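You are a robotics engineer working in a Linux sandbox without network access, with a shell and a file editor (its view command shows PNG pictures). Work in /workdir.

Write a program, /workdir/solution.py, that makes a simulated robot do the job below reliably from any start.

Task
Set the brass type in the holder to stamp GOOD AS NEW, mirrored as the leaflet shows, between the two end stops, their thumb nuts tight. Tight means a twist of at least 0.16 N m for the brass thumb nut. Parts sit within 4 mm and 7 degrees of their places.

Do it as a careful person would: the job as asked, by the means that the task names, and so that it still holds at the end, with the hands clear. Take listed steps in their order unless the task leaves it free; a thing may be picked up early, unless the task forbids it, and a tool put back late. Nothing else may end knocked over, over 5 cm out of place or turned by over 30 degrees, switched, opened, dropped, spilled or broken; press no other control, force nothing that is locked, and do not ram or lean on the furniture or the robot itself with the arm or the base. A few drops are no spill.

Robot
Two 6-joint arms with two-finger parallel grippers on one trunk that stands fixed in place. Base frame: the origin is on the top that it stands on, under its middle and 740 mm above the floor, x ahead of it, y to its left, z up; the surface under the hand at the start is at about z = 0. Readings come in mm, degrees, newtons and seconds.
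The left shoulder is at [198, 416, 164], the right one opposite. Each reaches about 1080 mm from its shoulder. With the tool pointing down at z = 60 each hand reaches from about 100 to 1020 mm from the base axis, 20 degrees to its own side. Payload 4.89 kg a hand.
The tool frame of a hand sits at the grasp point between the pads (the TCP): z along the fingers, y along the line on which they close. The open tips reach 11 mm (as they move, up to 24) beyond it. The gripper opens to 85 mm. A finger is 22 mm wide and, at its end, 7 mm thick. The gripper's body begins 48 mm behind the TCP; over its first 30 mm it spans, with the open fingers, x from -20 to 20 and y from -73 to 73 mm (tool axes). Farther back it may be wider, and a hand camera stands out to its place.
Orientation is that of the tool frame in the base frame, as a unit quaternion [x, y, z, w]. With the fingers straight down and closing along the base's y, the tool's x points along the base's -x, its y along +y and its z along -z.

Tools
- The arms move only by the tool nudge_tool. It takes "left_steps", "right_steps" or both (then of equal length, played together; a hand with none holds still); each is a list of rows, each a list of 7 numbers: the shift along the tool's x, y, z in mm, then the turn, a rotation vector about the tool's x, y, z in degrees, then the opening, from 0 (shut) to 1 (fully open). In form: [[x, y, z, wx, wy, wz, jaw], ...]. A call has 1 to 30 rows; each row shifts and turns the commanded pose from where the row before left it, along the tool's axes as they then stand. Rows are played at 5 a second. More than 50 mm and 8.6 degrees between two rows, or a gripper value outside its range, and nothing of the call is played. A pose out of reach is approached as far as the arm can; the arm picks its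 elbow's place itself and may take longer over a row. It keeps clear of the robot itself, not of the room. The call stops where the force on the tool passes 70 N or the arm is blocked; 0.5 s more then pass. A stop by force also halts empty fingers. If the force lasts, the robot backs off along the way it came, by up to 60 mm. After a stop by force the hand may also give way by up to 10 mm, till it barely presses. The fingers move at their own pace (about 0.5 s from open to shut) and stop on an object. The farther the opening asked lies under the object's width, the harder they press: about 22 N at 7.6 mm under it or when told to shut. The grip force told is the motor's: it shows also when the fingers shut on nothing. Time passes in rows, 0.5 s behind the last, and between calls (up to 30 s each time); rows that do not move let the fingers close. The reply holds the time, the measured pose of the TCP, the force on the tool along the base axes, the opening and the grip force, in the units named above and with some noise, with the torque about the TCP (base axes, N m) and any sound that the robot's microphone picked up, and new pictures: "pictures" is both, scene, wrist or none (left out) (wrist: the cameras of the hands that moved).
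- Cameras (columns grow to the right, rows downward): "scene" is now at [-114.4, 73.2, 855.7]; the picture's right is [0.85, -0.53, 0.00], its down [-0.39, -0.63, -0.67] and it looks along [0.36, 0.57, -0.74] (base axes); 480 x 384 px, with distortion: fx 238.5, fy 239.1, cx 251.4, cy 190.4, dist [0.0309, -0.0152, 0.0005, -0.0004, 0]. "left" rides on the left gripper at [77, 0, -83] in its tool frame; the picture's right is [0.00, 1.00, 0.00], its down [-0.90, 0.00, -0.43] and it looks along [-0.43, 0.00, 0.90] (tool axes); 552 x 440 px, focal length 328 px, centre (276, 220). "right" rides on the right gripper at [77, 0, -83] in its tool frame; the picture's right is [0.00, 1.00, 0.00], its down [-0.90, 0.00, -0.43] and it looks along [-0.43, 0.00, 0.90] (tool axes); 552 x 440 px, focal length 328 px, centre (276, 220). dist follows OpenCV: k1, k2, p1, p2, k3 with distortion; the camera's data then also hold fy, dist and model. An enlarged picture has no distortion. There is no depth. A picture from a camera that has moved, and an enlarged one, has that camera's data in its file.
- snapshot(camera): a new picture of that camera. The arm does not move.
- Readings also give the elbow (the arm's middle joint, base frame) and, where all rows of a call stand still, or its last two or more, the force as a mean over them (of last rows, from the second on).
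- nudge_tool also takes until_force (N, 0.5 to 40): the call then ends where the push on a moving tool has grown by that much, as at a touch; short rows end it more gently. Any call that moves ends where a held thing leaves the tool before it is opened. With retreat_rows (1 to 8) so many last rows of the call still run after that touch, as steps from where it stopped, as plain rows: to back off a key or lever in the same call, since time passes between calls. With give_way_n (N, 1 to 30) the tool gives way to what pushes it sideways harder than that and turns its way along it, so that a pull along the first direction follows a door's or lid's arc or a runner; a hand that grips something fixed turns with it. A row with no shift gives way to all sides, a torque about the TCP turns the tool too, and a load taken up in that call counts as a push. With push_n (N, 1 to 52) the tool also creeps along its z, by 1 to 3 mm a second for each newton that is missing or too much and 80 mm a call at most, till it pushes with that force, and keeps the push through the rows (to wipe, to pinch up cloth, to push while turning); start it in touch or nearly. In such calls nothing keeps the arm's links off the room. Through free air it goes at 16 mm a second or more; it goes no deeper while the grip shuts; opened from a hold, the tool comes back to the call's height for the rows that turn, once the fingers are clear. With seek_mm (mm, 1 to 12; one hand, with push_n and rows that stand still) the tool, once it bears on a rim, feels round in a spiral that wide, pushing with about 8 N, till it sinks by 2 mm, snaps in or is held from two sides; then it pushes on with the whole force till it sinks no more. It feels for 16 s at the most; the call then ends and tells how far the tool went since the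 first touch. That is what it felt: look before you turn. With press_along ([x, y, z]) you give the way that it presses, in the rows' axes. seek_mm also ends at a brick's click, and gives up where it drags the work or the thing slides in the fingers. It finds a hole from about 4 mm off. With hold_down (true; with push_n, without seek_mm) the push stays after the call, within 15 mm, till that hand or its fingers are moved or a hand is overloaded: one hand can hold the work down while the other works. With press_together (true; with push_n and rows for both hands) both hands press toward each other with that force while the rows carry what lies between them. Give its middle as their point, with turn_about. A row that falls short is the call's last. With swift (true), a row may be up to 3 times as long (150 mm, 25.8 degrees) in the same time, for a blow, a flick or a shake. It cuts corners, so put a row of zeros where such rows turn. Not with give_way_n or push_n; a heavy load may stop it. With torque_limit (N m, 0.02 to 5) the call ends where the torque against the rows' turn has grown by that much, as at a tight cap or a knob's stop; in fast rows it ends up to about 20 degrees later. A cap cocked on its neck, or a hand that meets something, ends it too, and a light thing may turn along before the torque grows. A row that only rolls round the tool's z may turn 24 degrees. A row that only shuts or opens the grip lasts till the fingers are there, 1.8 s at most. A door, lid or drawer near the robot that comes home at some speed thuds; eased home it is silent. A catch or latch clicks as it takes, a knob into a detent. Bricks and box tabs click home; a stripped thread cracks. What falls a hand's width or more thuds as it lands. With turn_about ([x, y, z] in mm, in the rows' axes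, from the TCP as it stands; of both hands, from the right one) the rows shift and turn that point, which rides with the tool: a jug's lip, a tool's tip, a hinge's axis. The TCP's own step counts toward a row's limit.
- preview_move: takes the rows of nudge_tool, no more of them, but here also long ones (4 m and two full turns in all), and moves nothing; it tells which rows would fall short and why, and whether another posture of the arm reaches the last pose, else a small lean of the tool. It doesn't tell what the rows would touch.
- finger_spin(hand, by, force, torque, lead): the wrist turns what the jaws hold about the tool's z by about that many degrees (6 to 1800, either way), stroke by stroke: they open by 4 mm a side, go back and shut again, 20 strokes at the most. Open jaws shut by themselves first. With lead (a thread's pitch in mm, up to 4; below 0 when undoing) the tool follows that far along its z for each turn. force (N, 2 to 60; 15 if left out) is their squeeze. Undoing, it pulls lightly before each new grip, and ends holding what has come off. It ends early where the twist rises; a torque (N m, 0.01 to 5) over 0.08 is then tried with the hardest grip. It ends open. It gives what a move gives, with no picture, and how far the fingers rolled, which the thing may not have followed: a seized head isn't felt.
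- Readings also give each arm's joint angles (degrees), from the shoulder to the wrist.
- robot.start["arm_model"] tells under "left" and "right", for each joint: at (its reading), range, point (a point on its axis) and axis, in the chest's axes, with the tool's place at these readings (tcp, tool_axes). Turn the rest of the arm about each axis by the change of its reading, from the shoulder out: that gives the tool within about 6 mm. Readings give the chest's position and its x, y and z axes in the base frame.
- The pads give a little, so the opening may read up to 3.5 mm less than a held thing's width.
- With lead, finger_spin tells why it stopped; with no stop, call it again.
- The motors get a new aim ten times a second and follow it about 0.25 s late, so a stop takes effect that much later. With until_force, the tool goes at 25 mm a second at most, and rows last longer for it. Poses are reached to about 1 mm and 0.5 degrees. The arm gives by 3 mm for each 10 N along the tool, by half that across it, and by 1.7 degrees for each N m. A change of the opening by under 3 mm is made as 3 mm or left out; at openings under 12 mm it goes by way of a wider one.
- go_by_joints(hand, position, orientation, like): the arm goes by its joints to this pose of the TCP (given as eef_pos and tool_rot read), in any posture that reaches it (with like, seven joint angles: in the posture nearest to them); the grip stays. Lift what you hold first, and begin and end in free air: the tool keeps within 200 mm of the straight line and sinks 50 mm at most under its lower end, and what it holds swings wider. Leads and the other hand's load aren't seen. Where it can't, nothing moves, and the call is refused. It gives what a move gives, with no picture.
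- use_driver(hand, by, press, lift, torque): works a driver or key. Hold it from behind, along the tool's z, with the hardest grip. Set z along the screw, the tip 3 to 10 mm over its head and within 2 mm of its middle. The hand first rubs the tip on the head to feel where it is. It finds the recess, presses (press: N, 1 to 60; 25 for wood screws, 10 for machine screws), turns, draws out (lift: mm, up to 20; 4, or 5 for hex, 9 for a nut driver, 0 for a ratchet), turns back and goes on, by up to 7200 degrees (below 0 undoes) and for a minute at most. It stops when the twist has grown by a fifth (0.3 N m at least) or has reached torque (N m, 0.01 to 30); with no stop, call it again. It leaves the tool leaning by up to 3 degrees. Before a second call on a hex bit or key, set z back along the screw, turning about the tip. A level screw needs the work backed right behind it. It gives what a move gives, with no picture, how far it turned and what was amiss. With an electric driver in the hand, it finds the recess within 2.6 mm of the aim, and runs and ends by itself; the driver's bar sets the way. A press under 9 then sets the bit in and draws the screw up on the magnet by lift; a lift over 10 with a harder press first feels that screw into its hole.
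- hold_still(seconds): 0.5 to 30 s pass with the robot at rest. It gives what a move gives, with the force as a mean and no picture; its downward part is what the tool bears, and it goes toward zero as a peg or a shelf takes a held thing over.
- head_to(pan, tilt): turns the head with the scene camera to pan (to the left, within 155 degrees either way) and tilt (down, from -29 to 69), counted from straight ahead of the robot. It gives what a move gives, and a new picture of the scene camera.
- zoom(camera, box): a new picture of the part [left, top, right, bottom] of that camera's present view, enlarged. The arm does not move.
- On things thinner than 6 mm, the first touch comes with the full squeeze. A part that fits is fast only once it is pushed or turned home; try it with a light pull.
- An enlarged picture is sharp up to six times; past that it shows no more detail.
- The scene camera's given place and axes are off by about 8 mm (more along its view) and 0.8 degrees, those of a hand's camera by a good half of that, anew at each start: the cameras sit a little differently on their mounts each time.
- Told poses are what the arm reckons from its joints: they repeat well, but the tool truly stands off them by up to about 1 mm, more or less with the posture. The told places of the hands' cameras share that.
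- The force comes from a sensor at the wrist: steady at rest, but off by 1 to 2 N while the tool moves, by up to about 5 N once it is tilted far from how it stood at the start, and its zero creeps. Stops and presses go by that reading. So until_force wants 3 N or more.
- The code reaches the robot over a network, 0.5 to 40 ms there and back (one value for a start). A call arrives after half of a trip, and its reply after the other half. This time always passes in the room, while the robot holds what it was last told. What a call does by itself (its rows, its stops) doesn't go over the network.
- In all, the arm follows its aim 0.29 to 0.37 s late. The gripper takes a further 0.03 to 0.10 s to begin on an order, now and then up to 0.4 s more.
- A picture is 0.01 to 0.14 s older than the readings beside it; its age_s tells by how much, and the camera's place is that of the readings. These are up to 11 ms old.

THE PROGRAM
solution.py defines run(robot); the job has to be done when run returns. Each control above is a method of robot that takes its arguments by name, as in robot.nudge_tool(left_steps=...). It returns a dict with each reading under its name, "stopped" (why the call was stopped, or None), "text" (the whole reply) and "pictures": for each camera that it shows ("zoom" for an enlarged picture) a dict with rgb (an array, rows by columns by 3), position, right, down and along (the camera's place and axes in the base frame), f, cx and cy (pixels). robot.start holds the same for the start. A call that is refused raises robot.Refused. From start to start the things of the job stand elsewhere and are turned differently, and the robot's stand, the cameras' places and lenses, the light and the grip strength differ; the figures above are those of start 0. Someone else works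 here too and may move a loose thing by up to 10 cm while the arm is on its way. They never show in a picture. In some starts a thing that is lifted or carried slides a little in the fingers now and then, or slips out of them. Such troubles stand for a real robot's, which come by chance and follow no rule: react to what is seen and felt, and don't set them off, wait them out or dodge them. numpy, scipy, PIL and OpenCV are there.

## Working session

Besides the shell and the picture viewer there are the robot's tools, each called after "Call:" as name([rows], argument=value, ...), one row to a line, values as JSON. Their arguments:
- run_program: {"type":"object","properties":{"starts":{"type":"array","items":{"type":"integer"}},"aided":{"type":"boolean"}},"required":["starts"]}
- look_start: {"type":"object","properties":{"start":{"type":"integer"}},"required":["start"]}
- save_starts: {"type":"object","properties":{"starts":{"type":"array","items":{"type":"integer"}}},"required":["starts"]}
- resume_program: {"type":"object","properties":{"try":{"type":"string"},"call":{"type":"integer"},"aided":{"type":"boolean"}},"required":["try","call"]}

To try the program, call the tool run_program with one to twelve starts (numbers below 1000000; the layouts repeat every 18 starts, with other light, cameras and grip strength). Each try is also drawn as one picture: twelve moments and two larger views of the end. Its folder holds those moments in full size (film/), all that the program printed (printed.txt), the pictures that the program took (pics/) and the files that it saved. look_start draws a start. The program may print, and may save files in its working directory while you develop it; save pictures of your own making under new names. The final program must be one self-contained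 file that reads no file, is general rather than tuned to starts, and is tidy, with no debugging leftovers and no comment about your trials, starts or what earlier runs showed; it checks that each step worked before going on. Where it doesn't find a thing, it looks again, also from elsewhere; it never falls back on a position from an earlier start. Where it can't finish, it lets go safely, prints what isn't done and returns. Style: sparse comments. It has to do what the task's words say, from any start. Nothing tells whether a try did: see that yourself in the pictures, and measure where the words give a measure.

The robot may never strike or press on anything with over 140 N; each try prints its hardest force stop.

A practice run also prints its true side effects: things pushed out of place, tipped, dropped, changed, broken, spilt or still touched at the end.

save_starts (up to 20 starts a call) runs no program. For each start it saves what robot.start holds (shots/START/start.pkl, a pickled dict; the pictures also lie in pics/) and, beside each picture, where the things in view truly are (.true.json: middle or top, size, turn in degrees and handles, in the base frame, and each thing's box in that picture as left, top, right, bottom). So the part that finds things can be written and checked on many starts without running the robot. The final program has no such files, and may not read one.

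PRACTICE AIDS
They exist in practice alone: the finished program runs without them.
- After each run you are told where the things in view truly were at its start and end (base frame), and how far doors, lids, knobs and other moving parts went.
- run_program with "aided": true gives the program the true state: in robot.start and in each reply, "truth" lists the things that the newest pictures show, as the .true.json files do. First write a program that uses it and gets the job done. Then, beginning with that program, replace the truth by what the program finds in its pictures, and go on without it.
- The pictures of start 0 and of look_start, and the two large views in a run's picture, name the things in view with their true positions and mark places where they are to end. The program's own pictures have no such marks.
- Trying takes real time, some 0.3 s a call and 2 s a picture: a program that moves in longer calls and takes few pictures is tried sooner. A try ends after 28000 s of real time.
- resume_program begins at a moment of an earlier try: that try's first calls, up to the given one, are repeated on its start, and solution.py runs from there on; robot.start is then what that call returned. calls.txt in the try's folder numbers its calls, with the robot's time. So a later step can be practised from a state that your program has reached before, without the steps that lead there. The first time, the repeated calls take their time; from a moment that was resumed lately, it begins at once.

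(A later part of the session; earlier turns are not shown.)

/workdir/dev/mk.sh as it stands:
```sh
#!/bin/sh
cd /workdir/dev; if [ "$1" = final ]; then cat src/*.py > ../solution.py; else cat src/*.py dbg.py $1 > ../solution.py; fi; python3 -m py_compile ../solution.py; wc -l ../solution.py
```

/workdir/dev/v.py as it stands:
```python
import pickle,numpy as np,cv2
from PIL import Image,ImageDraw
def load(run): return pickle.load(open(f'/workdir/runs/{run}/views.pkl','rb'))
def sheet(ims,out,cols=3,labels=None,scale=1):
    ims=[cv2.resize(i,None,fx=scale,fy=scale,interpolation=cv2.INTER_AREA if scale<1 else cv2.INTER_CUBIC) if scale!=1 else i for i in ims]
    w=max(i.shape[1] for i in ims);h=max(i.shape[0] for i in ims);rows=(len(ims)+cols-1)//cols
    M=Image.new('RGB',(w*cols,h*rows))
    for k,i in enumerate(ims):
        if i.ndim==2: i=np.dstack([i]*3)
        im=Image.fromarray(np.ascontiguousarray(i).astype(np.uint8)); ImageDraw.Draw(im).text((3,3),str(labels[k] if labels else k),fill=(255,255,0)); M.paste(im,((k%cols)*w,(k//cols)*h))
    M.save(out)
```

```bash
cd /workdir/dev; cat src/f_search.py src/g_plan.py
```

```text
# ---------------------------------------------------------------- parts that have fallen

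CUBE_TURNS = Rotation.create_group("O").as_matrix()


def covered(view, hulls):
    mask = np.zeros((HEIGHT, WIDTH), np.uint8)
    for corners in hulls:
        if (view.camera().inv()(corners)[:, 2] > 10).all():
            cv2.fillConvexPoly(mask, outline(view.project(corners)), 1)
    return mask > 0


def evidence(view, kind, holder, others):
    """For each pixel from -1 to 1: whether it has the colour of such a part."""
    if kind == "stop":
        value = np.where(view.yellow < 0.3, np.clip((4.3 - view.light) / 0.3, -1, 1), -1)
    else:
        wood = view.yellow[(view.yellow > 0.3) & (view.yellow < 0.56) & (view.light > 4.3)]
        level = np.median(wood) + 0.08 if len(wood) > 0.12 * WIDTH * HEIGHT else 0.36
        value = np.clip((view.yellow - level) / 0.07, -1, 1)
        if kind in LETTERS:
            plate = covered(view, [Box(holder * Pose([0, y, 4]), [76, 52, 8]).corners() for y in range(-127, 130, 51)])
            value = np.where(view.light < 3.8, np.maximum(value, np.where(plate, 0.1, 0.7)), value)
    known = covered(view, [part.pose(part.hull()) for part in others]) | (view.gripper > 0)
    value = np.where(known, 0, value).astype(np.float32)
    value[[0, -1]] = value[:, [0, -1]] = -0.3
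    return cv2.GaussianBlur(value, (0, 0), 3)


def rough_poses(views, kind, point, holder, others):
    """Poses near the point in which the part best covers the pixels of its colour in all the views."""
    rng = np.random.default_rng(0)
    points, normals = facets(kind)
    images = [evidence(view, kind, holder, others) for view in views]
    p, R = point + rng.normal(0, 12, (3000, 3)), Rotation.random(3000, rng).as_matrix()
    for spread in (6, 5, 4, 3, 2.5, 2, 1.5, 1.2, 1, 0.7, 0.5):
        there, outward = p[:, None] + points @ R.transpose(0, 2, 1), normals @ R.transpose(0, 2, 1)
        score = -30 * np.maximum(-there[..., 2].min(1), 0) - 10 * np.maximum(np.linalg.norm(p - point, axis=1) - 20, 0)
        for view, image in zip(views, images):
            way = view.camera().p - p
            area = np.maximum(np.einsum("nkj,nj->nk", outward, way / np.linalg.norm(way, axis=1, keepdims=True)), 0)
            u, v = np.moveaxis(np.clip(view.project(there).round(), 0, [WIDTH - 1, HEIGHT - 1]).astype(int), -1, 0)
            score += (area * image[v, u]).sum(1)
        best = np.argsort(-score)[:200]
        kept = p[best], R[best]
        p = np.vstack([kept[0], np.repeat(kept[0], 6, 0) + rng.normal(0, spread, (1200, 3))])
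        jolts = Rotation.from_rotvec(rng.normal(0, spread / 14, (1200, 3))).as_matrix()
        R = np.vstack([kept[1], jolts @ np.repeat(kept[1], 6, 0)])
    poses = []
    for pose in map(Pose, *kept):
        if len(poses) < 3 and all(abs(q.R.T @ pose.R).max(0).min() < 0.96 for q in poses):
            poses.append(pose)
    return poses


def fitted_freely(part, views, boxes):
    about = Pose(part.pose.p)
    local = about.inv() * part.pose
    sights = [(view, part.edges(view, boxes), lambda x: (about * small_move(x) * local, None)) for view in views]
    x, _ = fit_edges(sights, np.zeros(6), [3, 3, 3, 12, 12, 12], (3, 2, 1.5, 1))
    part = part.moved(about * small_move(x) * local)
    scores = [part.fitted(view, (1, 1, 0.5, 0, 0, 0), (1, 0.7), boxes=boxes).score for view in views]
    part.score = 0.7 * np.mean(scores) + 0.3 * min(scores)
    return part


def locate(views, kind, point, holder, others):
    """The part of that kind near the point, in any attitude. Its rivals are the attitudes that fit nearly as well."""
    boxes = holder_boxes(holder) + [part.box for part in others]
    body = Pose(-UP * RELIEF / 2 * (kind in LETTERS))
    size = SIZES[kind] - UP * RELIEF * (kind in LETTERS)
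    turns = [R for R in CUBE_TURNS if abs(abs(R) @ size - size).max() < 4.1][:1 if kind == "nut" else None]
    rough = rough_poses(views, kind, point, holder, others)
    poses = [pose * body * Pose(R=R) * body.inv() for pose in rough for R in turns]
    found = [p for view in views[:2] for p in find_parts(view, holder)]
    poses += [p.pose for p in found if p.kind == kind and norm(p.pose.p - point) < 35]
    part, *rest = sorted((fitted_freely(Part(kind, pose), views, boxes) for pose in poses), key=lambda p: -p.score)
    part.rivals = [p for p in rest if kind in LETTERS and p.score > part.score - 0.25]
    return part.reversed() if kind == "nut" and part.pose.R[2, 2] < 0 else part


# ---------------------------------------------------------------- planning

LINE = ["G", "O", "O", "D", "space", "A", "S", "space", "N", "E", "W"]
TIP_HEIGHTS = {"stop": 5.8, "nut": 2.6}
RIM_Z, MOST_TILT = 12.0, 55.0
LEAFLET_X, LEAFLET_LEAN = 165, 0.7


def leaflet_steps():
    """Each part with its place in the holder, in the leaflet's order."""
    def end(s):
        return [Part("stop", Pose([0, s * (STUD_Y + HOLE_Y), FLOOR_Z + 5.5], rz(90 + 90 * s))),
                Part("nut", Pose([0, s * STUD_Y, FLOOR_Z + 16.5]))]

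    line, y = [], 0.4 - LINE_END
    for kind in LINE:
        _, width, height = SIZES[kind]
        line.append(Part(kind, Pose([0, y + width / 2, FLOOR_Z + height / 2])))
        y += width + 0.15
    return end(-1) + line + end(1)


def tool_at(tips, R, width):
    return Pose(tips - R[:, 2] * tip_reach(width), R)


def room(tool, opening, points):
    """The least distance between the gripper and the points."""
    points = tool.inv()(points)
    points = points[np.linalg.norm(points + [0, 0, 80], axis=1) < 150]
    return min(float(box.distance(points).min(initial=50)) for box in gripper_boxes(opening))


def lowest(tool, opening):
    return min(tool(box.corners())[:, 2].min() for box in finger_boxes(opening))


def clears_leaflet(holder, tool, width):
    """The leaflet leans back from a line behind the holder."""
    inverse = holder.inv()
    corners = inverse(tool(np.vstack([box.corners() for box in gripper_boxes(width + 10)])))
    return (corners @ [1, 0, -LEAFLET_LEAN]).max() < max(LEAFLET_X, inverse(tool([0, 0, 24]))[0] + 24)


def above(pose):
    return pose.at_height(max(pose.p[2] + 20, CARRY_Z))


class Grip:
    """One way to take a part: the tool's pose, the part's width between the pads, and the opening to come with."""

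    def __init__(self, part, pick, width, opening):
        self.part, self.pick, self.width, self.opening = part, pick, width, opening

    @property
    def held(self):
        return self.part.moved(self.pick.inv() * self.part.pose)


class Plan:
    """A grip, the hand for it, and where it puts the part: in its place (final) or on the bench."""

    def __init__(self, hand, grip, drop, final):
        (self.arm, self.flipped), self.grip, self.drop, self.final = hand, grip, drop, final


def standing_tilts(held):
    """Tilts of the tool from which the held part settles on a face, each after the quarter turns it then lacks."""
    options = []
    for up in np.vstack([held.pose.R.T, -held.pose.R.T]):
        tilt = float(np.degrees(np.arctan2(up[0], -up[2])))
        topples = 40 if held.kind == "nut" and abs(up @ held.pose.R[:, 2]) > 0.5 else 12
        if abs(up[1]) < 0.5 and -32 < tilt < MOST_TILT + topples:
            options.append((held.moved(Pose(R=tool_axes(0, tilt) @ held.pose.R)).turns_to_go, min(tilt, MOST_TILT)))
    return sorted(options, key=lambda option: (option[0], abs(option[1]))) or [(3, 0.0)]


def looking_down_on(spot, yaw):
    return Pose(spot * [1, 1, 0] + rz(yaw) @ [-30, 0, CARRY_Z + 5], tool_axes(yaw))


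class Planner:
    def __init__(self, bench):
        self.bench = bench
        self.barred = []

    def hands(self):
        """The arms and postures, the present one first."""
        right, left = self.bench.arms
        hands = [(right, False), (left, False), (left, True)]
        return sorted(hands, key=lambda hand: hand != (self.bench.arm, self.bench.arm.flipped))

    def bar(self, arm, pose):
        self.barred.append(((arm, arm.flipped), pose))

    def reaches(self, hand, pose):
        if any(h == hand and norm(p.p - pose.p) < 12 and np.trace(p.R.T @ pose.R) > 2.95 for h, p in self.barred):
            return False
        arm, flipped = hand
        nearest = 190 if flipped else np.interp(pose.p[2], [25, 50, 100], [245, 221, 190])
        if not nearest < norm(pose([0, 0, -200])[:2] - arm.base) < 980:
            return False
        q = arm.joints(pose, flipped)
        if q is None or arm.joints(above(pose), flipped) is None:
            return False
        wrist = self.bench.holder.inv()([*arm.forward(q)[2][3:5], pose([0, 0, -242])])
        return wrist[:, 2].min() > 150 and (wrist @ [1, 0, -LEAFLET_LEAN]).max() < LEAFLET_X - 85

    def grip(self, part, pick, width, points):
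        """The grip, if the fingers get round the part."""
        if clears_leaflet(self.bench.holder, pick, width) and room(pick, width, points) > 0.5:
            for side in (6, 4.5, 3):
                if all(room(pick.shifted(UP * z), width + 2 * side, points) > side / 2 for z in (0, 10)):
                    return Grip(part, pick, width, width + 2 * side)
        return None

    def cost(self, plan):
        pick, now = plan.grip.pick, plan.arm.pose
        yaw = yaw_tilt(pick.R)[0]
        there = norm(now.p[:2] - pick.p[:2]) < 25 and abs(wrap(yaw_tilt(now.R)[0] - yaw)) < 16
        wrist = max(abs(plan.arm.joints(p, plan.flipped)[5]) for p in (pick, plan.drop))
        return -200 * there - 15 * (plan.grip.opening - plan.grip.width) + wrist / 2 + abs(wrap(yaw - 180)) / 3

    def direct(self, part, place, hand):
        """Plans that take the part straight to its place."""
        width, points = part.size[0], self.bench.obstacles(part)
        tips = vec(0, 0, TIP_HEIGHTS.get(part.kind, RIM_Z) - part.size[2] / 2)
        if part.kind in LINE:
            tips[1] = 12.5 - part.size[1] / 2
        plans = []
        for pose, yaw in itertools.product(part.twins(), (270,) if part.kind == "nut" else (270, 90)):
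            if pose.R[2, 2] < LEVEL:
                continue
            pose = Pose([*pose.p[:2], part.ground + part.size[2] / 2], rz(pose.yaw))
            tool = tool_at(tips, tool_axes(yaw), width)
            grip = self.reaches(hand, pose * tool) and self.grip(part.moved(pose), pose * tool, width, points)
            goals = [self.bench.holder * place.pose * Pose(R=rz(a)) * tool
                     for a in ((0, 180, -90, 90) if part.kind == "nut" else (0,))]
            drop = grip and next((goal for goal in goals if self.reaches(hand, goal)), None)
            if drop:
                plans.append(Plan(hand, grip, drop, True))
        return sorted(plans, key=self.cost)

    def ways_to_grip(self, part):
        """Tool axes and widths for any attitude of the part, those that bring it nearest to upright first."""
        ways = []
        for pose in part.twins()[:6] if part.kind == "nut" else [part.pose]:
            for across, s, tilt in itertools.product(range(3), (1, -1), (0, -25, 20, 35)):
                closing = s * pose.R[:, across]
                if abs(closing[2]) < 0.62:
                    lean = -np.degrees(np.arcsin(closing[2]))
                    R = tool_axes(heading(closing) + 90) @ turn([lean, 0, 0]) @ turn([0, tilt, 0])
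                    turns, end_tilt = standing_tilts(part.moved(Pose(R=R.T @ pose.R)))[0]
                    rank = 100 * turns + abs(tilt) + 60 * abs(closing[2]) + 30 * (part.size[across] > 30)
                    ways.append((rank, part.moved(pose), R, part.size[across], end_tilt, turns))
        return sorted(ways, key=lambda way: way[0])

    def grip_with(self, part, R, width, end_tilt, points, areas):
        """The fullest grip with these tool axes that keeps the fingers off the ground, here and at the drop."""
        skin = part.box.skin(2)
        if part.kind == "nut":
            skin = skin[np.linalg.norm(part.pose.inv()(skin)[:, :2], axis=1) < part.size[0] / 2 + 1.5]
        face = (skin - part.pose.p) @ R
        face = face[face[:, 1] > width / 2 - 0.6]
        cell = 200 / len(face) if part.kind == "nut" else 4
        centred = tool_at(part.pose.p, R, width)
        end = Pose(R=tool_axes(0, end_tilt) @ R.T) * Pose(-part.pose.p)
        low = lowest(centred, width + 12)
        spare = lowest(end * centred, width) - end(part.pose(part.hull()))[:, 2].min()
        floor, options = part.ground + (5 if part.ground == BOARD_Z else 1.5), []
        for x, z in grid(np.arange(-12, 12.1), np.arange(-6, 9.1)):
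            shift = R @ [x, 0, z]
            area = cell * ((abs(face[:, 0] - x) < 11) & (face[:, 2] < z)).sum()
            clear = low + shift[2] > floor and spare + end.R[2] @ shift > 1.5
            if clear and areas[0] < area <= areas[1]:
                options.append((min(area, 200) + 60 * (low + shift[2] > RIM_Z + 0.5) - abs(x), centred.shifted(shift)))
        near = points[part.box.distance(points) < 25]
        options.sort(key=lambda option: -option[0])
        picks = (pick for _, pick in options if room(pick, width + 6, near) > 1.5)
        return next(filter(None, (self.grip(part, pick, width, points) for pick in itertools.islice(picks, 12))), None)

    def grips(self, part, hand, most_turns):
        """Grips with much of the pads on the part come first."""
        points, ways = self.bench.obstacles(part), self.ways_to_grip(part)
        for turns, areas in itertools.product(range(most_turns + 1), ((90, np.inf), (55, 90))):
            for _, twin, R, width, end_tilt, _ in (way for way in ways if way[-1] == turns):
                if self.reaches(hand, tool_at(part.pose.p, R, width)):
                    grip = self.grip_with(twin, R, width, end_tilt, points, areas)
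                    if grip and self.reaches(hand, grip.pick):
                        yield grip

    def detours(self, part, place, hand):
        """Plans that stand the part on a free spot of the bench, turned over if it needs that."""
        for grip in itertools.islice(self.grips(part, hand, max(part.turns_to_go - 1, 0) + part.fallen), 5):
            drop = self.useful_drop(hand, grip.held, place)
            if drop:
                yield Plan(hand, grip, drop, False)

    def drops(self, hand, held, tilt):
        """Poses of the tool that stand the held part on a free spot, each with the part as it then stands."""
        for spot in self.bench.free_spots():
            points = self.bench.obstacles(held.moved(Pose(spot)))
            for yaw in (270, 90, 180, 225, 135, 315, 45, 0):
                tool = Pose(R=tool_axes(yaw, tilt))
                part = held.moved(tool * held.pose)
                shift = spot + UP * part.height / 2 - part.pose.p
                tool = tool.shifted(shift)
                if (self.reaches(hand, tool) and self.reaches(hand, looking_down_on(spot, yaw))
                        and clears_leaflet(self.bench.holder, tool, 25) and room(tool, 40, points) > 8):
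                    yield tool, part.moved(part.pose.shifted(shift)).settled()

    def useful_drop(self, hand, held, place):
        """The first of the drops from which the part can go on towards its place, or None."""
        for tool, part in itertools.islice(self.drops(hand, held, standing_tilts(held)[0][1]), 48):
            for other in self.hands():
                if part.upright:
                    onward = self.direct(part, place, other)
                else:
                    onward = next(self.grips(part, other, part.turns_to_go - 1), None)
                if onward:
                    return tool
        return None

    def plain_drop(self, hand, held):
        tilt = min((tilt for _, tilt in standing_tilts(held)), key=abs)
        return next((tool for tool, _ in self.drops(hand, held, tilt)), None)

    def plan(self, parts, place):
        """The best plan for one of the parts, and that part."""
        for way, hand, part in itertools.product((self.direct, self.detours), self.hands(), parts):
            for plan in way(part, place, hand):
                return plan, part
        raise Failed(f"no hand gets at the {place.kind} at {parts[0].pose.p.round()}")
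```

```bash
cd /workdir/dev; cat src/h_bench.py
```

```text
# ---------------------------------------------------------------- what is known of the bench


STATIONS = [(-30, 0), (-30, -250), (110, -250), (110, 0), (110, 250), (-30, 250)]
FAR_STATIONS = [(40, 420), (40, 125), (40, -125), (40, -420), (-130, -150), (-130, 150)]
SPOTS = np.array(sorted(grid(np.r_[-130:-79:25, -60:61:30, 80:156:25], np.r_[-400:401:25], [0]),
                        key=lambda spot: norm(spot - [40, 0, 0])))
DISC = np.vstack([Edges().circle([0, 0, 0], r, r).points for r in (6, 12, 18, 24, 30)])


def overhead(x, y, z=400):
    return looking_at(vec(x, y, 0), 180, z, tilt=20, slant=20)


class Bench:
    def __init__(self, robot):
        self.arms = [Arm(robot, side) for side in ("right", "left")]
        self.holder = None
        self.parts, self.placed, self.rejected = [], [], []
        self.empty = np.zeros(len(SPOTS), bool)

    def use(self, arm, flipped=False):
        """Puts the other arm out of the way and makes this one ready."""
        for other in self.arms:
            if other is not arm and not other.parked:
                other.park()
        self.arm = arm
        fresh = arm.parked
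        arm.unpark()
        if fresh and self.holder:
            x, y, _ = self.holder.p
            arm.travel(overhead(max(x, 320), min(y, 250) if arm.side == "right" else max(y, 200)), HIGH_Z)
            if not arm.calibrated:
                calibrate(arm)
        arm.set_wrist(flipped)

    def arms_in_turn(self):
        return sorted(self.arms, key=lambda arm: arm is not self.arm)

    def look_from(self, pose, arms=None):
        """Takes whichever arm can reach the pose there. Says whether one could."""
        for arm in arms or self.arms_in_turn():
            if arm.joints(pose) is not None:
                self.use(arm)
                path = arm.find_path(pose, level=pose.p[2])
                if path:
                    arm.jaw = 1.0
                    arm.follow(path)
                    return True
        return False

    def find_holder(self):
        for x, y in itertools.product((290, 380), (150, 550, 350, -150, 800)):
            if self.look_from(overhead(x, y, 450)):
                if not self.arm.calibrated:
                    calibrate(self.arm)
                    self.look_from(overhead(x, y, 450))
                self.holder = spot_holder(self.arm.snap())
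                if self.holder and self.measure_holder():
                    return
        raise Failed("the holder was not found")

    def measure_holder(self):
        self.holder = self.holder.at_height(0)
        if not self.look_from(overhead(*self.holder([30, 0, 0])[:2], 330)):
            return False
        self.holder = spot_holder(self.arm.snap()) or self.holder
        sights = []
        for s in (-1, 1):
            view = self.arm.zoom_on(self.holder([0, s * 100, 20]), 130)
            edges = in_sight(view, holder_edges(), self.holder, holder_boxes(self.holder))
            sights.append((view, edges, lambda x: (adjusted(self.holder, x), None)))
        x, share = fit_edges(sights, np.zeros(4), [4, 4, 3, 1], (2, 1.5, 1, 0.7))
        self.holder = adjusted(self.holder, x).at_height(0)
        return share > 0.45

    def set_parts(self):
        return [place.moved(self.holder * place.pose) for place in self.placed]

    def on_holder(self, point, margin=0):
        x, y, _ = self.holder.inv()(point)
        return bool(abs(x) < 36 + margin and abs(y) < HOLDER_END + margin)

    def notice(self, view, expected=()):
        """Takes the loose parts in the picture into the list, and strikes those that have gone."""
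        self.chart(view)
        settled = self.set_parts() + [p for p in self.parts if p.fallen]
        expected = [*expected, *(p for p in self.parts if not p.fallen and p.clear)]
        found = [p for p in find_parts(view, self.holder, expected) if abs(self.holder.inv()(p.pose.p)[0]) < 320
                 and view.inside(p.pose.p, margin=12) and all(apart(p, q) > 11 for q in settled)]
        eye = view.camera().p
        for old in [p for p in self.parts if not p.fallen]:
            new = min(found, key=lambda p: apart(p, old), default=None)
            if new and apart(new, old) < 12:
                same = new.kind == old.kind and apart(new, old) < 5
                if same:
                    new.eyes = old.eyes
                if new.score < old.score - 0.15:
                    found.remove(new)
                    if same:
                        old.seen_from(eye)
                else:
                    self.parts.remove(old)
            elif view.shows(old.box.corners(6)).all():
                old.score -= 0.35
                if old.score < 0.3:
                    self.parts.remove(old)
        for new in found:
            new.seen_from(eye)
        self.parts += found
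        return found

    def add(self, part):
        """Takes in a part of which there is no doubt."""
        part.eyes, part.score = [UP, -UP], 1.0
        part.fallen = not part.upright or part.ground > 0
        self.parts = [p for p in self.parts if apart(p, part) > 12] + [part]
        return part

    def candidates(self, kind):
        """The parts of that kind, the likeliest first."""
        sure = [p for p in self.parts if p.kind == kind and (p.fallen or self.plausible(p))]
        return sorted(sure, key=lambda p: -min(p.score, 0.75) - 0.3 * min(len(p.eyes), 2) - p.fallen)

    def plausible(self, part):
        """The leaflet, the holder and other work on the bench have shapes that can pass for parts in one view."""
        x, y, z = self.holder.inv()(part.pose.p)
        if part.score < 0.7 and any(p.kind == part.kind and apart(p, part) < 15 for p in self.rejected):
            return False
        if self.on_holder(part.pose.p):
            return part.sure and part.kind != "stop" and abs(x) > 22 and z < FLOOR_Z
        return part.sure or (x < 150 and abs(y) < 400)

    def look_over(self, station):
        views = []
        if self.look_from(overhead(*self.holder([*station, 0])[:2])):
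            views = [self.arm.zoom(uv, 1.75) for uv in itertools.product((158, 394), (126, 270))]
        for view in views:
            self.notice(view)
        return views

    def survey(self, wanted, stations):
        for station in stations:
            if all(sum(p.sure for p in self.candidates(kind)) >= wanted.count(kind) for kind in wanted):
                return
            self.look_over(station)

    def look_round(self, kind, point):
        """The part of that kind near the point, seen from all sides, or None."""
        views, poses = [], [Pose(point * [1, 1, 0] + rz(yaw) @ [40, 0, max(point[2], 25) + 85], tool_axes(yaw))
                            for yaw in (270, 180, 90, 0, 225, 135, 315, 45)]
        for arm, enough in zip(self.arms_in_turn(), (4, 3)):
            for pose in [pose for pose in poses if clears_leaflet(self.holder, pose, 75)]:
                if len(views) < enough and self.look_from(pose, [arm]):
                    views.append(arm.zoom_on(point, 110))
                    poses.remove(pose)
        if len(views) < 2:
            return None
        others = [p for p in self.parts if 18 < norm(p.pose.p - point) < 90 and len(p.eyes) > 1] + self.set_parts()
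        part = locate(views, kind, point, self.holder, others)
        if part.score < dict(space=0.55, nut=0.55, stop=0.3).get(kind, 0.38):
            return None
        for rival in ("space", "nut") if kind != "stop" else ():
            if rival != kind and locate(views, rival, point, self.holder, others).score > max(0.6, part.score):
                return None
        return part

    def search(self, kind, near):
        """Finds a part that has fallen or gone missing, first round the place where it last was."""
        known, tried = [p for p in self.parts if len(p.eyes) > 1] + self.set_parts(), []
        x, y, _ = self.holder.inv()(near)
        for stations in ([(np.clip(x, -80, 110), y + side) for side in (-50, 50)], STATIONS, FAR_STATIONS):
            spots = [view.on_plane(uv.mean(0), 35 if self.on_holder(view.on_plane(uv.mean(0), 35)) else 14)
                     for station in stations for view in self.look_over(station)
                     for uv, kinds in patches(view) if (kind == "stop") == ("stop" in kinds)]
            new = [p for p in self.parts if p.kind == kind and (p.score > 0.55 or p.face_up)
                   and all(apart(p, q) > 10 for q in known)]
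            plain = [p for p in new if p.upright and p.sure and not self.on_holder(p.pose.p, 12)]
            if plain:
                return self.add(max(plain, key=lambda p: p.score))
            spots = [s for s in spots if sum(norm(s - t) < 12 for t in spots) > 1 and self.holder.inv()(s)[0] < 220]
            spots.sort(key=lambda s: norm(s - near) + 250 * any(p.box.distance(s) < 7 for p in known))
            guess = [vec(*near[:2], 35)] * self.on_holder(near, 20)
            spots = [p.pose.p for p in new] + spots[:1] + guess + spots[1:]
            for _ in range(4):
                spot = next((s for s in spots if all(norm(s - t) > 22 for t in tried)), None)
                if spot is not None:
                    tried.append(spot)
                    part = self.look_round(kind, spot)
                    if part and all(norm(part.pose.p - p.pose.p) > 8 for p in self.set_parts()):
                        return self.add(part)
        return None

    def obstacles(self, part):
        """Points on everything round that part which the gripper has to keep off."""
        others = [p for p in self.parts if p is not part and 11 < apart(p, part) < 280] + self.set_parts()
        points = [p.box.skin(3) for p in others] + [self.holder(holder_skin())]
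        for base in [arm.base for arm in self.arms] + [vec(0, 0)]:
            points += [Edges().circle([*base, z], 84, 40).points for z in range(0, 241, 15)]
        return np.vstack(points)

    def lane(self, start, goal):
        """Points that lead beside the holder, so that nothing is carried along above it."""
        a, b = self.holder.inv()([start, goal])
        x = 62 * np.sign(b[0] if abs(b[0]) > 40 else a[0] + 0.01)
        via = []
        if abs(a[1]) > 160 and a[0] / x < 1:
            via.append([x, np.clip(a[1], -175, 175), 0])
        if abs(b[0]) <= 40:
            via.append([x, b[1], 0])
        return self.holder(via) if via else ()

    def chart(self, view):
        """Notes at which spots the picture shows nothing but the bench."""
        discs = self.holder(SPOTS[:, None] + DISC)
        shown = view.shows(discs).all(1)
        light, yellow = (sample(view.blurred(c, 2), view.project(discs[shown])) for c in ("light", "yellow"))
        self.empty[shown] = (light.min(1) > 4.45) & (abs(yellow).max(1) < 0.17)

    def bare(self, spot):
        return self.empty[np.linalg.norm(self.holder(SPOTS) - spot, axis=1).argmin()]

    def free_spots(self):
        for spot in self.holder(SPOTS[self.empty]):
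            crowded = any(norm(p.pose.p[:2] - spot[:2]) < 38 + p.size.max() / 2 for p in self.parts)
            if not crowded and not self.on_holder(spot, 42):
                yield spot
```

```bash
cd /workdir/dev; awk 'length>120{print FILENAME": "FNR}' src/*.py; ./mk.sh final; python3 -m pyflakes ../solution.py 2>/dev/null; grep -n "open(\|pickle\|truth\|dbg\|imwrite" ../solution.py
```

```text
2076 ../solution.py
```

Call:
run_program(starts=[118,119,120,121,122,123])

```text
start 118: the program ran to its end; ended at 865 s after 546 calls; force stops 0; side effects: none; picture: runs/028_start118/film.png
truly, at the start (base frame, mm): letter g type middle [250.0, 355.0, 20.0], turned -79.0 degrees; letter o type middle [234.0, -186.0, 20.0], turned -165.0 degrees; letter o type middle [273.0, 427.0, 20.0], turned -149.0 degrees; letter d type middle [294.0, -133.0, 20.0], turned -91.0 degrees; blank type space middle [317.0, 180.0, 6.0], turned 24.0 degrees; letter s type middle [344.0, -212.0, 20.0], turned -39.0 degrees; blank type space middle [432.0, -231.0, 18.0], turned -128.0 degrees; letter n type middle [197.0, 344.0, 20.0], turned -79.0 degrees; letter e type middle [307.0, -193.0, 20.0], turned -96.0 degrees; letter w type middle [239.0, 408.0, 20.0], turned -79.0 degrees; black end stop middle [452.0, 82.0, 6.0], turned -82.0 degrees; black end stop middle [350.0, 251.0, 6.0], turned 105.0 degrees; brass thumb nut middle [363.0, 185.0, 6.0], turned -108.0 degrees; brass thumb nut middle [337.0, 54.0, 6.0], turned 30.0 degrees; letter l type middle [420.0, -149.0, 20.0], turned -96.0 degrees; leaflet middle [578.0, 52.0, 133.0], turned -90.0 degrees
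truly, at the end (base frame, mm): letter g type middle [259.0, 14.0, 34.0], turned -90.0 degrees; letter o type middle [259.0, 34.0, 34.0], turned -90.0 degrees; letter o type middle [259.0, 54.0, 34.0], turned -90.0 degrees; letter d type middle [259.0, 73.0, 34.0], turned -91.0 degrees; blank type space middle [259.0, 131.0, 32.0], turned -90.0 degrees; letter a type middle [259.0, 103.0, 34.0], turned -90.0 degrees; letter s type middle [259.0, 118.0, 34.0], turned -90.0 degrees; blank type space middle [259.0, 88.0, 32.0], turned -90.0 degrees; letter n type middle [259.0, 145.0, 34.0], turned -90.0 degrees; letter e type middle [259.0, 161.0, 34.0], turned -90.0 degrees; letter w type middle [259.0, 180.0, 34.0], turned -90.0 degrees; black end stop middle [259.0, -20.0, 28.0], turned -90.0 degrees; black end stop middle [259.0, 220.0, 28.0], turned 90.0 degrees; brass thumb nut middle [259.0, -33.0, 38.0], turned -26.0 degrees; brass thumb nut middle [259.0, 233.0, 38.0], turned 108.0 degrees; letter m type middle [259.0, -134.0, 20.0], turned -96.0 degrees

start 119: the program ran to its end; ended at 810 s after 511 calls; force stops 0; side effects: none; picture: runs/028_start119/film.png
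truly, at the start (base frame, mm): letter g type middle [245.0, 353.0, 20.0], turned -89.0 degrees; letter o type middle [254.0, -189.0, 20.0], turned -95.0 degrees; letter o type middle [298.0, 408.0, 20.0], turned -89.0 degrees; letter d type middle [316.0, -153.0, 20.0], turned -42.0 degrees; blank type space middle [414.0, 110.0, 10.0], turned 29.0 degrees; letter s type middle [362.0, -197.0, 20.0], turned -95.0 degrees; blank type space middle [432.0, 25.0, 10.0], turned -69.0 degrees; letter e type middle [308.0, -193.0, 20.0], turned -95.0 degrees; letter w type middle [244.0, 407.0, 20.0], turned -89.0 degrees; black end stop middle [397.0, 10.0, 6.0], turned 87.0 degrees; black end stop middle [364.0, 222.0, 6.0], turned 97.0 degrees; brass thumb nut middle [335.0, 58.0, 6.0], turned -111.0 degrees; brass thumb nut middle [342.0, 161.0, 6.0], turned -70.0 degrees; leaflet middle [583.0, 100.0, 133.0], turned -90.0 degrees; letter l type middle [420.0, -148.0, 20.0], turned -95.0 degrees; leaflet middle [583.0, -540.0, 133.0], turned -90.0 degrees
truly, at the end (base frame, mm): letter g type middle [259.0, 15.0, 34.0], turned -90.0 degrees; letter o type middle [259.0, 34.0, 34.0], turned -90.0 degrees; letter o type middle [259.0, 54.0, 34.0], turned -90.0 degrees; letter d type middle [259.0, 73.0, 34.0], turned -90.0 degrees; blank type space middle [259.0, 131.0, 32.0], turned 89.0 degrees; letter a type middle [259.0, 103.0, 34.0], turned -90.0 degrees; letter s type middle [259.0, 118.0, 34.0], turned -91.0 degrees; blank type space middle [259.0, 88.0, 32.0], turned 90.0 degrees; letter n type middle [259.0, 146.0, 34.0], turned -90.0 degrees; letter e type middle [259.0, 161.0, 34.0], turned -90.0 degrees; letter w type middle [260.0, 181.0, 34.0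], turned -90.0 degrees; black end stop middle [259.0, 220.0, 27.0], turned 90.0 degrees; black end stop middle [259.0, -20.0, 27.0], turned -90.0 degrees; brass thumb nut middle [259.0, -33.0, 38.0], turned -42.0 degrees; brass thumb nut middle [259.0, 233.0, 38.0], turned -29.0 degrees; letter m type middle [258.0, -135.0, 20.0], turned -95.0 degrees

start 120: the program ran to its end; ended at 819 s after 480 calls; force stops 0; side effects: none; picture: runs/028_start120/film.png
truly, at the start (base frame, mm): letter g type middle [298.0, 370.0, 20.0], turned -82.0 degrees; letter o type middle [249.0, -176.0, 20.0], turned -83.0 degrees; letter o type middle [344.0, 431.0, 20.0], turned -82.0 degrees; letter d type middle [296.0, -116.0, 20.0], turned -83.0 degrees; blank type space middle [282.0, 292.0, 10.0], turned 155.0 degrees; letter s type middle [356.0, -164.0, 20.0], turned -83.0 degrees; blank type space middle [337.0, -252.0, 10.0], turned 143.0 degrees; letter n type middle [244.0, 363.0, 20.0], turned -82.0 degrees; letter e type middle [286.0, -156.0, 20.0], turned -178.0 degrees; letter w type middle [290.0, 423.0, 20.0], turned -82.0 degrees; black end stop middle [420.0, 4.0, 6.0], turned 1.0 degrees; black end stop middle [395.0, 219.0, 6.0], turned -177.0 degrees; brass thumb nut middle [423.0, 103.0, 6.0], turned -83.0 degrees; brass thumb nut middle [388.0, 150.0, 6.0], turned 100.0 degrees; leaflet middle [590.0, 92.0, 133.0], turned -95.0 degrees; letter l type middle [403.0, -104.0, 20.0], turned -83.0 degrees
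truly, at the end (base frame, mm): letter g type middle [309.0, 15.0, 34.0], turned -90.0 degrees; letter o type middle [309.0, 34.0, 34.0], turned -90.0 degrees; letter o type middle [309.0, 54.0, 34.0], turned 90.0 degrees; letter d type middle [309.0, 73.0, 34.0], turned -90.0 degrees; blank type space middle [309.0, 131.0, 32.0], turned -90.0 degrees; letter a type middle [309.0, 103.0, 34.0], turned -90.0 degrees; letter s type middle [309.0, 118.0, 34.0], turned -90.0 degrees; blank type space middle [309.0, 88.0, 32.0], turned 90.0 degrees; letter n type middle [309.0, 146.0, 34.0], turned -90.0 degrees; letter e type middle [309.0, 161.0, 34.0], turned -90.0 degrees; letter w type middle [309.0, 181.0, 34.0], turned -90.0 degrees; black end stop middle [309.0, -20.0, 28.0], turned -90.0 degrees; black end stop middle [309.0, 221.0, 28.0], turned 90.0 degrees; brass thumb nut middle [309.0, -33.0, 38.0], turned 2.0 degrees; brass thumb nut middle [309.0, 233.0, 38.0], turned 177.0 degrees; letter l type middle [403.0, -104.0, 20.0], turned -83.0 degrees

start 121: the program ran to its end; ended at 916 s after 614 calls; force stops 0; side effects: none; picture: runs/028_start121/film.png
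truly, at the start (base frame, mm): letter g type middle [268.0, 343.0, 20.0], turned -1.0 degrees; letter o type middle [224.0, -176.0, 20.0], turned -99.0 degrees; letter o type middle [303.0, 394.0, 20.0], turned 29.0 degrees; letter d type middle [287.0, -131.0, 20.0], turned -99.0 degrees; blank type space middle [350.0, 264.0, 10.0], turned 138.0 degrees; letter s type middle [331.0, -193.0, 20.0], turned -99.0 degrees; blank type space middle [210.0, -281.0, 20.0], turned 50.0 degrees; letter n type middle [221.0, 342.0, 20.0], turned -93.0 degrees; letter e type middle [278.0, -184.0, 20.0], turned -99.0 degrees; black end stop middle [341.0, 8.0, 6.0], turned 176.0 degrees; black end stop middle [422.0, 172.0, 6.0], turned -176.0 degrees; brass thumb nut middle [331.0, 171.0, 6.0], turned -68.0 degrees; brass thumb nut middle [369.0, 91.0, 6.0], turned -8.0 degrees; leaflet middle [576.0, 69.0, 133.0], turned -88.0 degrees; letter l type middle [393.0, -149.0, 20.0], turned -99.0 degrees; type board middle [309.0, -162.0, 6.0], turned -99.0 degrees
truly, at the end (base frame, mm): letter g type middle [259.0, 14.0, 34.0], turned -90.0 degrees; letter o type middle [259.0, 34.0, 34.0], turned -90.0 degrees; letter o type middle [259.0, 54.0, 34.0], turned 90.0 degrees; letter d type middle [259.0, 73.0, 34.0], turned -90.0 degrees; blank type space middle [259.0, 131.0, 32.0], turned -90.0 degrees; letter a type middle [259.0, 103.0, 34.0], turned -90.0 degrees; letter s type middle [259.0, 118.0, 34.0], turned -90.0 degrees; blank type space middle [259.0, 88.0, 32.0], turned -90.0 degrees; letter n type middle [259.0, 145.0, 34.0], turned -90.0 degrees; letter e type middle [259.0, 161.0, 34.0], turned -90.0 degrees; letter w type middle [259.0, 180.0, 34.0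], turned -90.0 degrees; black end stop middle [259.0, -21.0, 28.0], turned -90.0 degrees; black end stop middle [259.0, 221.0, 28.0], turned 90.0 degrees; brass thumb nut middle [259.0, 233.0, 38.0], turned -33.0 degrees; brass thumb nut middle [259.0, -33.0, 38.0], turned 75.0 degrees; letter m type middle [233.0, -122.0, 20.0], turned -99.0 degrees
the left arm fell short of [ 250. -278.  110.]: stopped in row 18 (left hand): the arm was blocked (arm near the other arm); the commanded pose is now the measured one

start 122: the program ran to its end; ended at 885 s after 506 calls; force stops 0; side effects: none; picture: runs/028_start122/film.png
truly, at the start (base frame, mm): letter g type middle [176.0, 841.0, 20.0], turned -82.0 degrees; letter o type middle [215.0, 316.0, 20.0], turned -94.0 degrees; letter o type middle [221.0, 902.0, 20.0], turned -82.0 degrees; letter d type middle [273.0, 366.0, 20.0], turned -94.0 degrees; blank type space middle [176.0, 687.0, 10.0], turned 67.0 degrees; letter a type middle [115.0, 887.0, 20.0], turned -82.0 degrees; letter s type middle [323.0, 308.0, 20.0], turned -94.0 degrees; blank type space middle [345.0, 686.0, 10.0], turned 121.0 degrees; letter n type middle [122.0, 834.0, 20.0], turned -82.0 degrees; letter e type middle [281.0, 325.0, 20.0], turned -51.0 degrees; letter w type middle [168.0, 895.0, 20.0], turned -82.0 degrees; black end stop middle [398.0, 728.0, 6.0], turned 113.0 degrees; brass thumb nut middle [391.0, 570.0, 6.0], turned -113.0 degrees; brass thumb nut middle [330.0, 600.0, 6.0], turned -52.0 degrees; leaflet middle [583.0, -40.0, 133.0], turned -90.0 degrees; letter i type middle [229.0, 849.0, 20.0], turned -82.0 degrees
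truly, at the end (base frame, mm): letter g type middle [259.0, 514.0, 34.0], turned -90.0 degrees; letter o type middle [259.0, 554.0, 34.0], turned 90.0 degrees; letter o type middle [259.0, 534.0, 34.0], turned -90.0 degrees; letter d type middle [259.0, 573.0, 34.0], turned -90.0 degrees; letter a type middle [259.0, 603.0, 34.0], turned -90.0 degrees; letter s type middle [259.0, 619.0, 34.0], turned -90.0 degrees; blank type space middle [259.0, 588.0, 32.0], turned 90.0 degrees; black end stop middle [259.0, 480.0, 28.0], turned -90.0 degrees; brass thumb nut middle [259.0, 467.0, 38.0], turned -116.0 degrees; brass thumb nut middle [259.0, 733.0, 38.0], turned -3.0 degrees; type board middle [298.0, 337.0, 6.0], turned -94.0 degrees; leaflet middle [569.0, 677.0, 133.0], turned -86.0 degrees; dark heel lift middle [319.0, 206.0, 5.0], turned -80.0 degrees; cracked heel lift middle [229.0, 206.0, 5.0], turned -78.0 degrees; pale heel lift middle [319.0, 121.0, 5.0], turned -88.0 degrees; new heel lift middle [229.0, 121.0, 5.0], turned -96.0 degrees

start 123: the program ran to its end; ended at 875 s after 549 calls; force stops 0; side effects: none; picture: runs/028_start123/film.png
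truly, at the start (base frame, mm): letter g type middle [226.0, 609.0, 20.0], turned 161.0 degrees; letter o type middle [151.0, 131.0, 20.0], turned -115.0 degrees; letter o type middle [257.0, 656.0, 20.0], turned -79.0 degrees; letter d type middle [236.0, 137.0, 20.0], turned -129.0 degrees; blank type space middle [242.0, 490.0, 10.0], turned 128.0 degrees; letter a type middle [155.0, 647.0, 20.0], turned 108.0 degrees; letter s type middle [249.0, 86.0, 20.0], turned -115.0 degrees; blank type space middle [446.0, 339.0, 10.0], turned 23.0 degrees; letter e type middle [209.0, 91.0, 20.0], turned 35.0 degrees; letter w type middle [215.0, 654.0, 20.0], turned -121.0 degrees; black end stop middle [450.0, 197.0, 6.0], turned -78.0 degrees; black end stop middle [415.0, 494.0, 6.0], turned 82.0 degrees; brass thumb nut middle [435.0, 294.0, 6.0], turned -76.0 degrees; brass thumb nut middle [434.0, 391.0, 6.0], turned 170.0 degrees; knurled cap nut middle [269.0, 823.0, 15.0], turned -90.0 degrees; brass binding bar middle [349.0, 823.0, 12.0], turned -90.0 degrees
truly, at the end (base frame, mm): letter g type middle [309.0, 264.0, 34.0], turned -90.0 degrees; letter o type middle [309.0, 284.0, 34.0], turned -90.0 degrees; letter o type middle [309.0, 304.0, 34.0], turned 90.0 degrees; letter d type middle [309.0, 323.0, 34.0], turned -90.0 degrees; blank type space middle [309.0, 382.0, 32.0], turned -90.0 degrees; letter a type middle [309.0, 353.0, 34.0], turned -90.0 degrees; letter s type middle [309.0, 369.0, 34.0], turned -90.0 degrees; blank type space middle [309.0, 338.0, 32.0], turned 90.0 degrees; letter w type middle [309.0, 431.0, 34.0], turned -90.0 degrees; black end stop middle [309.0, 230.0, 27.0], turned -90.0 degrees; black end stop middle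 [310.0, 471.0, 27.0], turned 90.0 degrees; brass thumb nut middle [309.0, 483.0, 38.0], turned 23.0 degrees; brass thumb nut middle [309.0, 217.0, 38.0], turned -121.0 degrees; letter l type middle [321.0, 113.0, 20.0], turned -115.0 degrees; leaflet middle [611.0, 386.0, 133.0], turned -91.0 degrees; type board middle [236.0, 122.0, 6.0], turned -115.0 degrees
the space slipped out of the fingers
```

```bash
cd /workdir; for s in 118 119 120 121 122 123; do echo "== $s"; cat runs/028_start$s/printed.txt; ls runs/028_start$s/pics/*.png | tail -4; done; grep -n "def sheet" -A14 dev/*.py | head -30
```

```text
== 118
runs/028_start118/pics/581_zoom.png
runs/028_start118/pics/582_zoom.png
runs/028_start118/pics/585_zoom.png
runs/028_start118/pics/586_zoom.png
== 119
runs/028_start119/pics/547_zoom.png
runs/028_start119/pics/548_zoom.png
runs/028_start119/pics/551_zoom.png
runs/028_start119/pics/552_zoom.png
== 120
runs/028_start120/pics/516_zoom.png
runs/028_start120/pics/517_zoom.png
runs/028_start120/pics/520_zoom.png
runs/028_start120/pics/521_zoom.png
== 121
the left arm fell short of [ 250. -278.  110.]: stopped in row 18 (left hand): the arm was blocked (arm near the other arm); the commanded pose is now the measured one
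runs/028_start121/pics/653_zoom.png
runs/028_start121/pics/654_zoom.png
runs/028_start121/pics/657_zoom.png
runs/028_start121/pics/658_zoom.png
== 122
runs/028_start122/pics/543_zoom.png
runs/028_start122/pics/544_zoom.png
runs/028_start122/pics/547_zoom.png
runs/028_start122/pics/548_zoom.png
== 123
the space slipped out of the fingers
runs/028_start123/pics/585_zoom.png
runs/028_start123/pics/586_zoom.png
runs/028_start123/pics/589_zoom.png
runs/028_start123/pics/590_zoom.png
dev/v.py:4:def sheet(ims,out,cols=3,labels=None,scale=1):
dev/v.py-5-    ims=[cv2.resize(i,None,fx=scale,fy=scale,interpolation=cv2.INTER_AREA if scale<1 else cv2.INTER_CUBIC) if scale!=1 else i for i in ims]
dev/v.py-6-    w=max(i.shape[1] for i in ims);h=max(i.shape[0] for i in ims);rows=(len(ims)+cols-1)//cols
dev/v.py-7-    M=Image.new('RGB',(w*cols,h*rows))
dev/v.py-8-    for k,i in enumerate(ims):
dev/v.py-9-        if i.ndim==2: i=np.dstack([i]*3)
dev/v.py-10-        im=Image.fromarray(np.ascontiguousarray(i).astype(np.uint8)); ImageDraw.Draw(im).text((3,3),str(labels[k] if labels else k),fill=(255,255,0)); M.paste(im,((k%cols)*w,(k//cols)*h))
dev/v.py-11-    M.save(out)
```

```bash
cd /workdir/dev; cat > ends.py <<'E'
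import sys,glob,numpy as np
from PIL import Image
from v import sheet
ims=[];lab=[]
for r in sys.argv[1:]:
    f=sorted(glob.glob(f'/workdir/runs/{r}/pics/*_zoom.png'),key=lambda p:int(p.split('/')[-1].split('_')[0]))[-4:]
    for i in (1,0,3,2):
        ims.append(np.array(Image.open(f[i]).convert('RGB')));lab.append(r+' '+f[i].split('/')[-1])
sheet(ims,'m1.png',4,lab,0.62)
E
python3 ends.py 028_start118 028_start119 028_start120 028_start121 028_start122 028_start123
```

```text
(no output)
```

View /workdir/dev/m1.png

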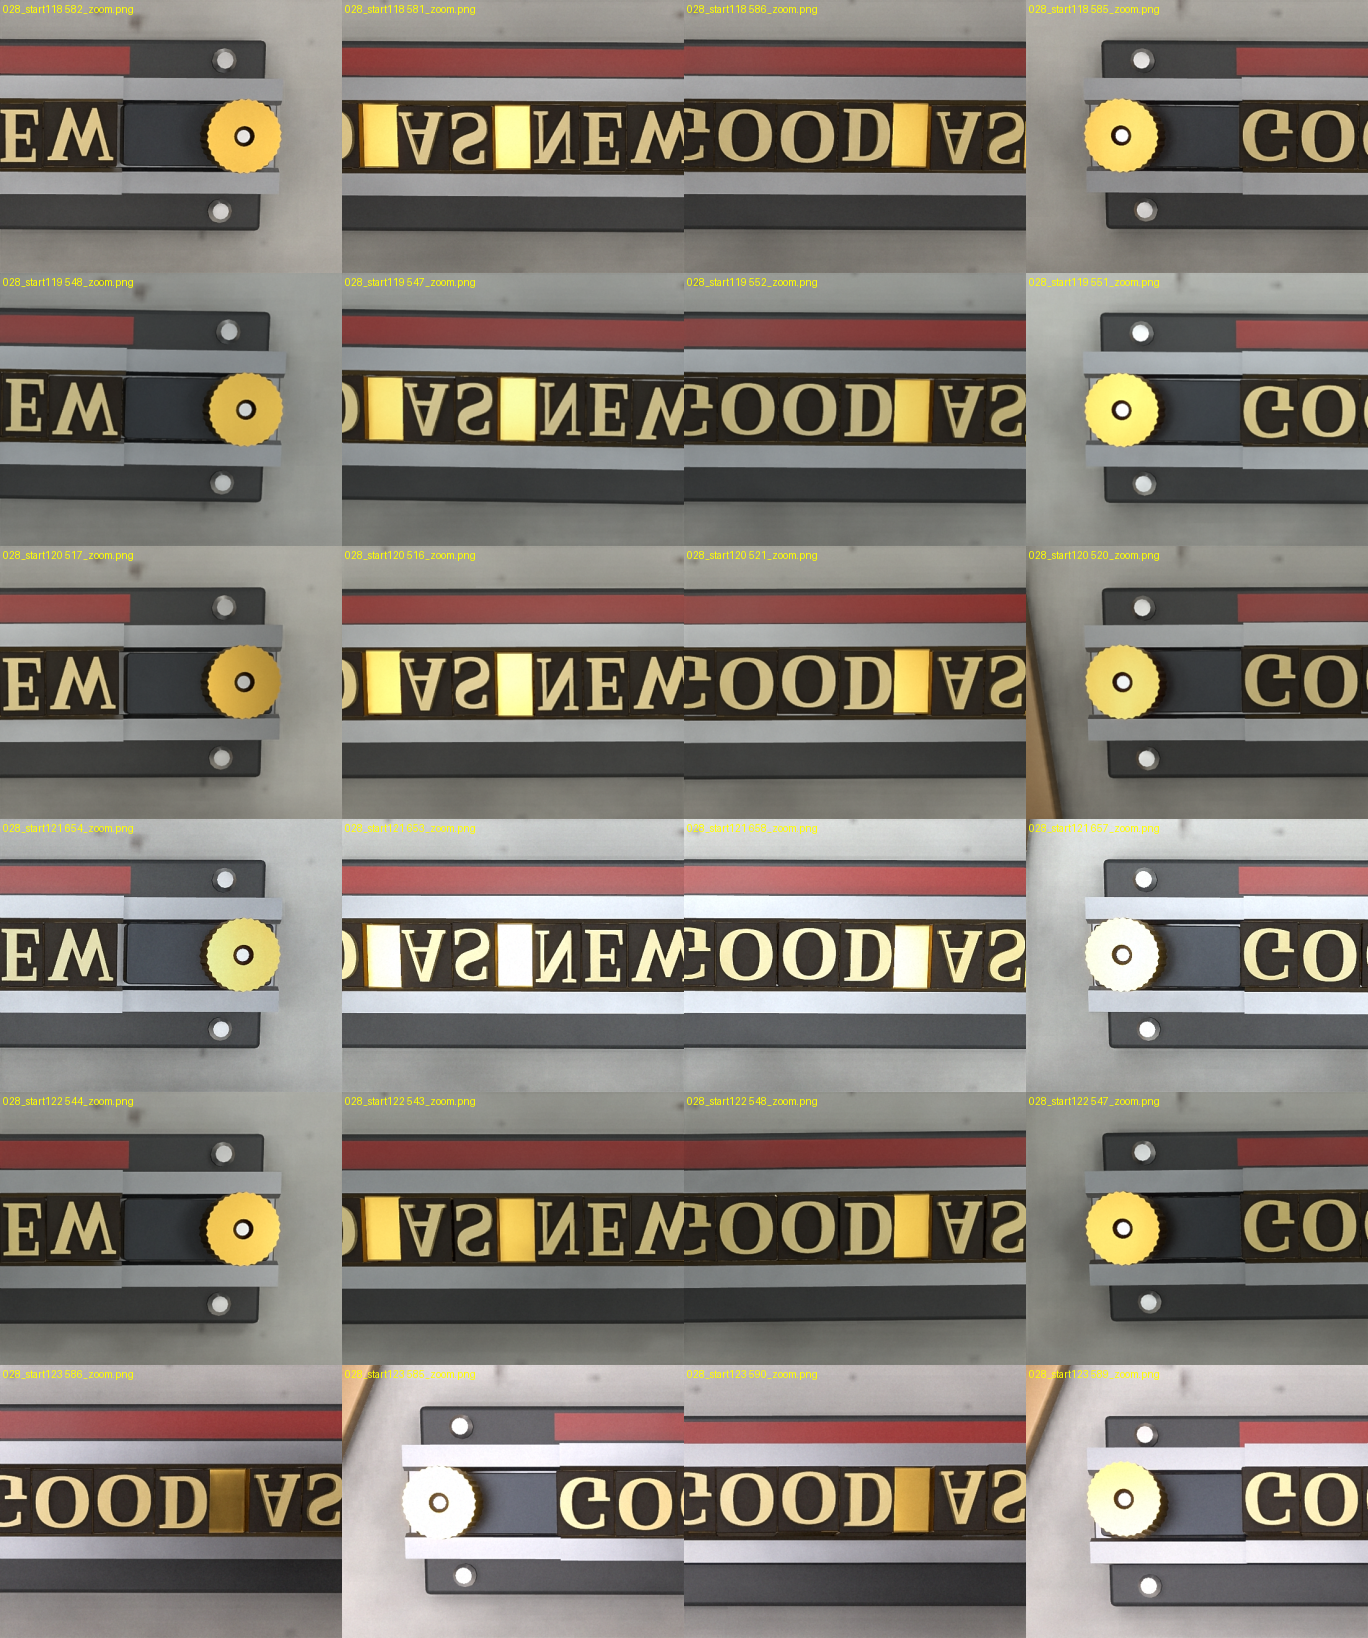

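```bash
cd /workdir/dev; python3 - <<'E'
import glob,numpy as np
from PIL import Image
from v import sheet
f=sorted(glob.glob('/workdir/runs/028_start123/pics/*_zoom.png'),key=lambda p:int(p.split('/')[-1].split('_')[0]))[-6:-4]
sheet([np.array(Image.open(p).convert('RGB')) for p in f],'m1.png',2,[p.split('/')[-1] for p in f],0.8)
E
for s in 118 119 120 121 122 123; do echo "== $s"; grep -c finger_spin ../runs/028_start$s/calls.txt; done; grep finger_spin ../runs/028_start123/calls.txt | cut -c1-250
```

```text
== 118
5
== 119
6
== 120
6
== 121
5
== 122
7
== 123
5
125 182.3 s finger_spin
126 258.5 s finger_spin
527 749.7 s finger_spin
528 809.2 s finger_spin
529 851.4 s finger_spin
```

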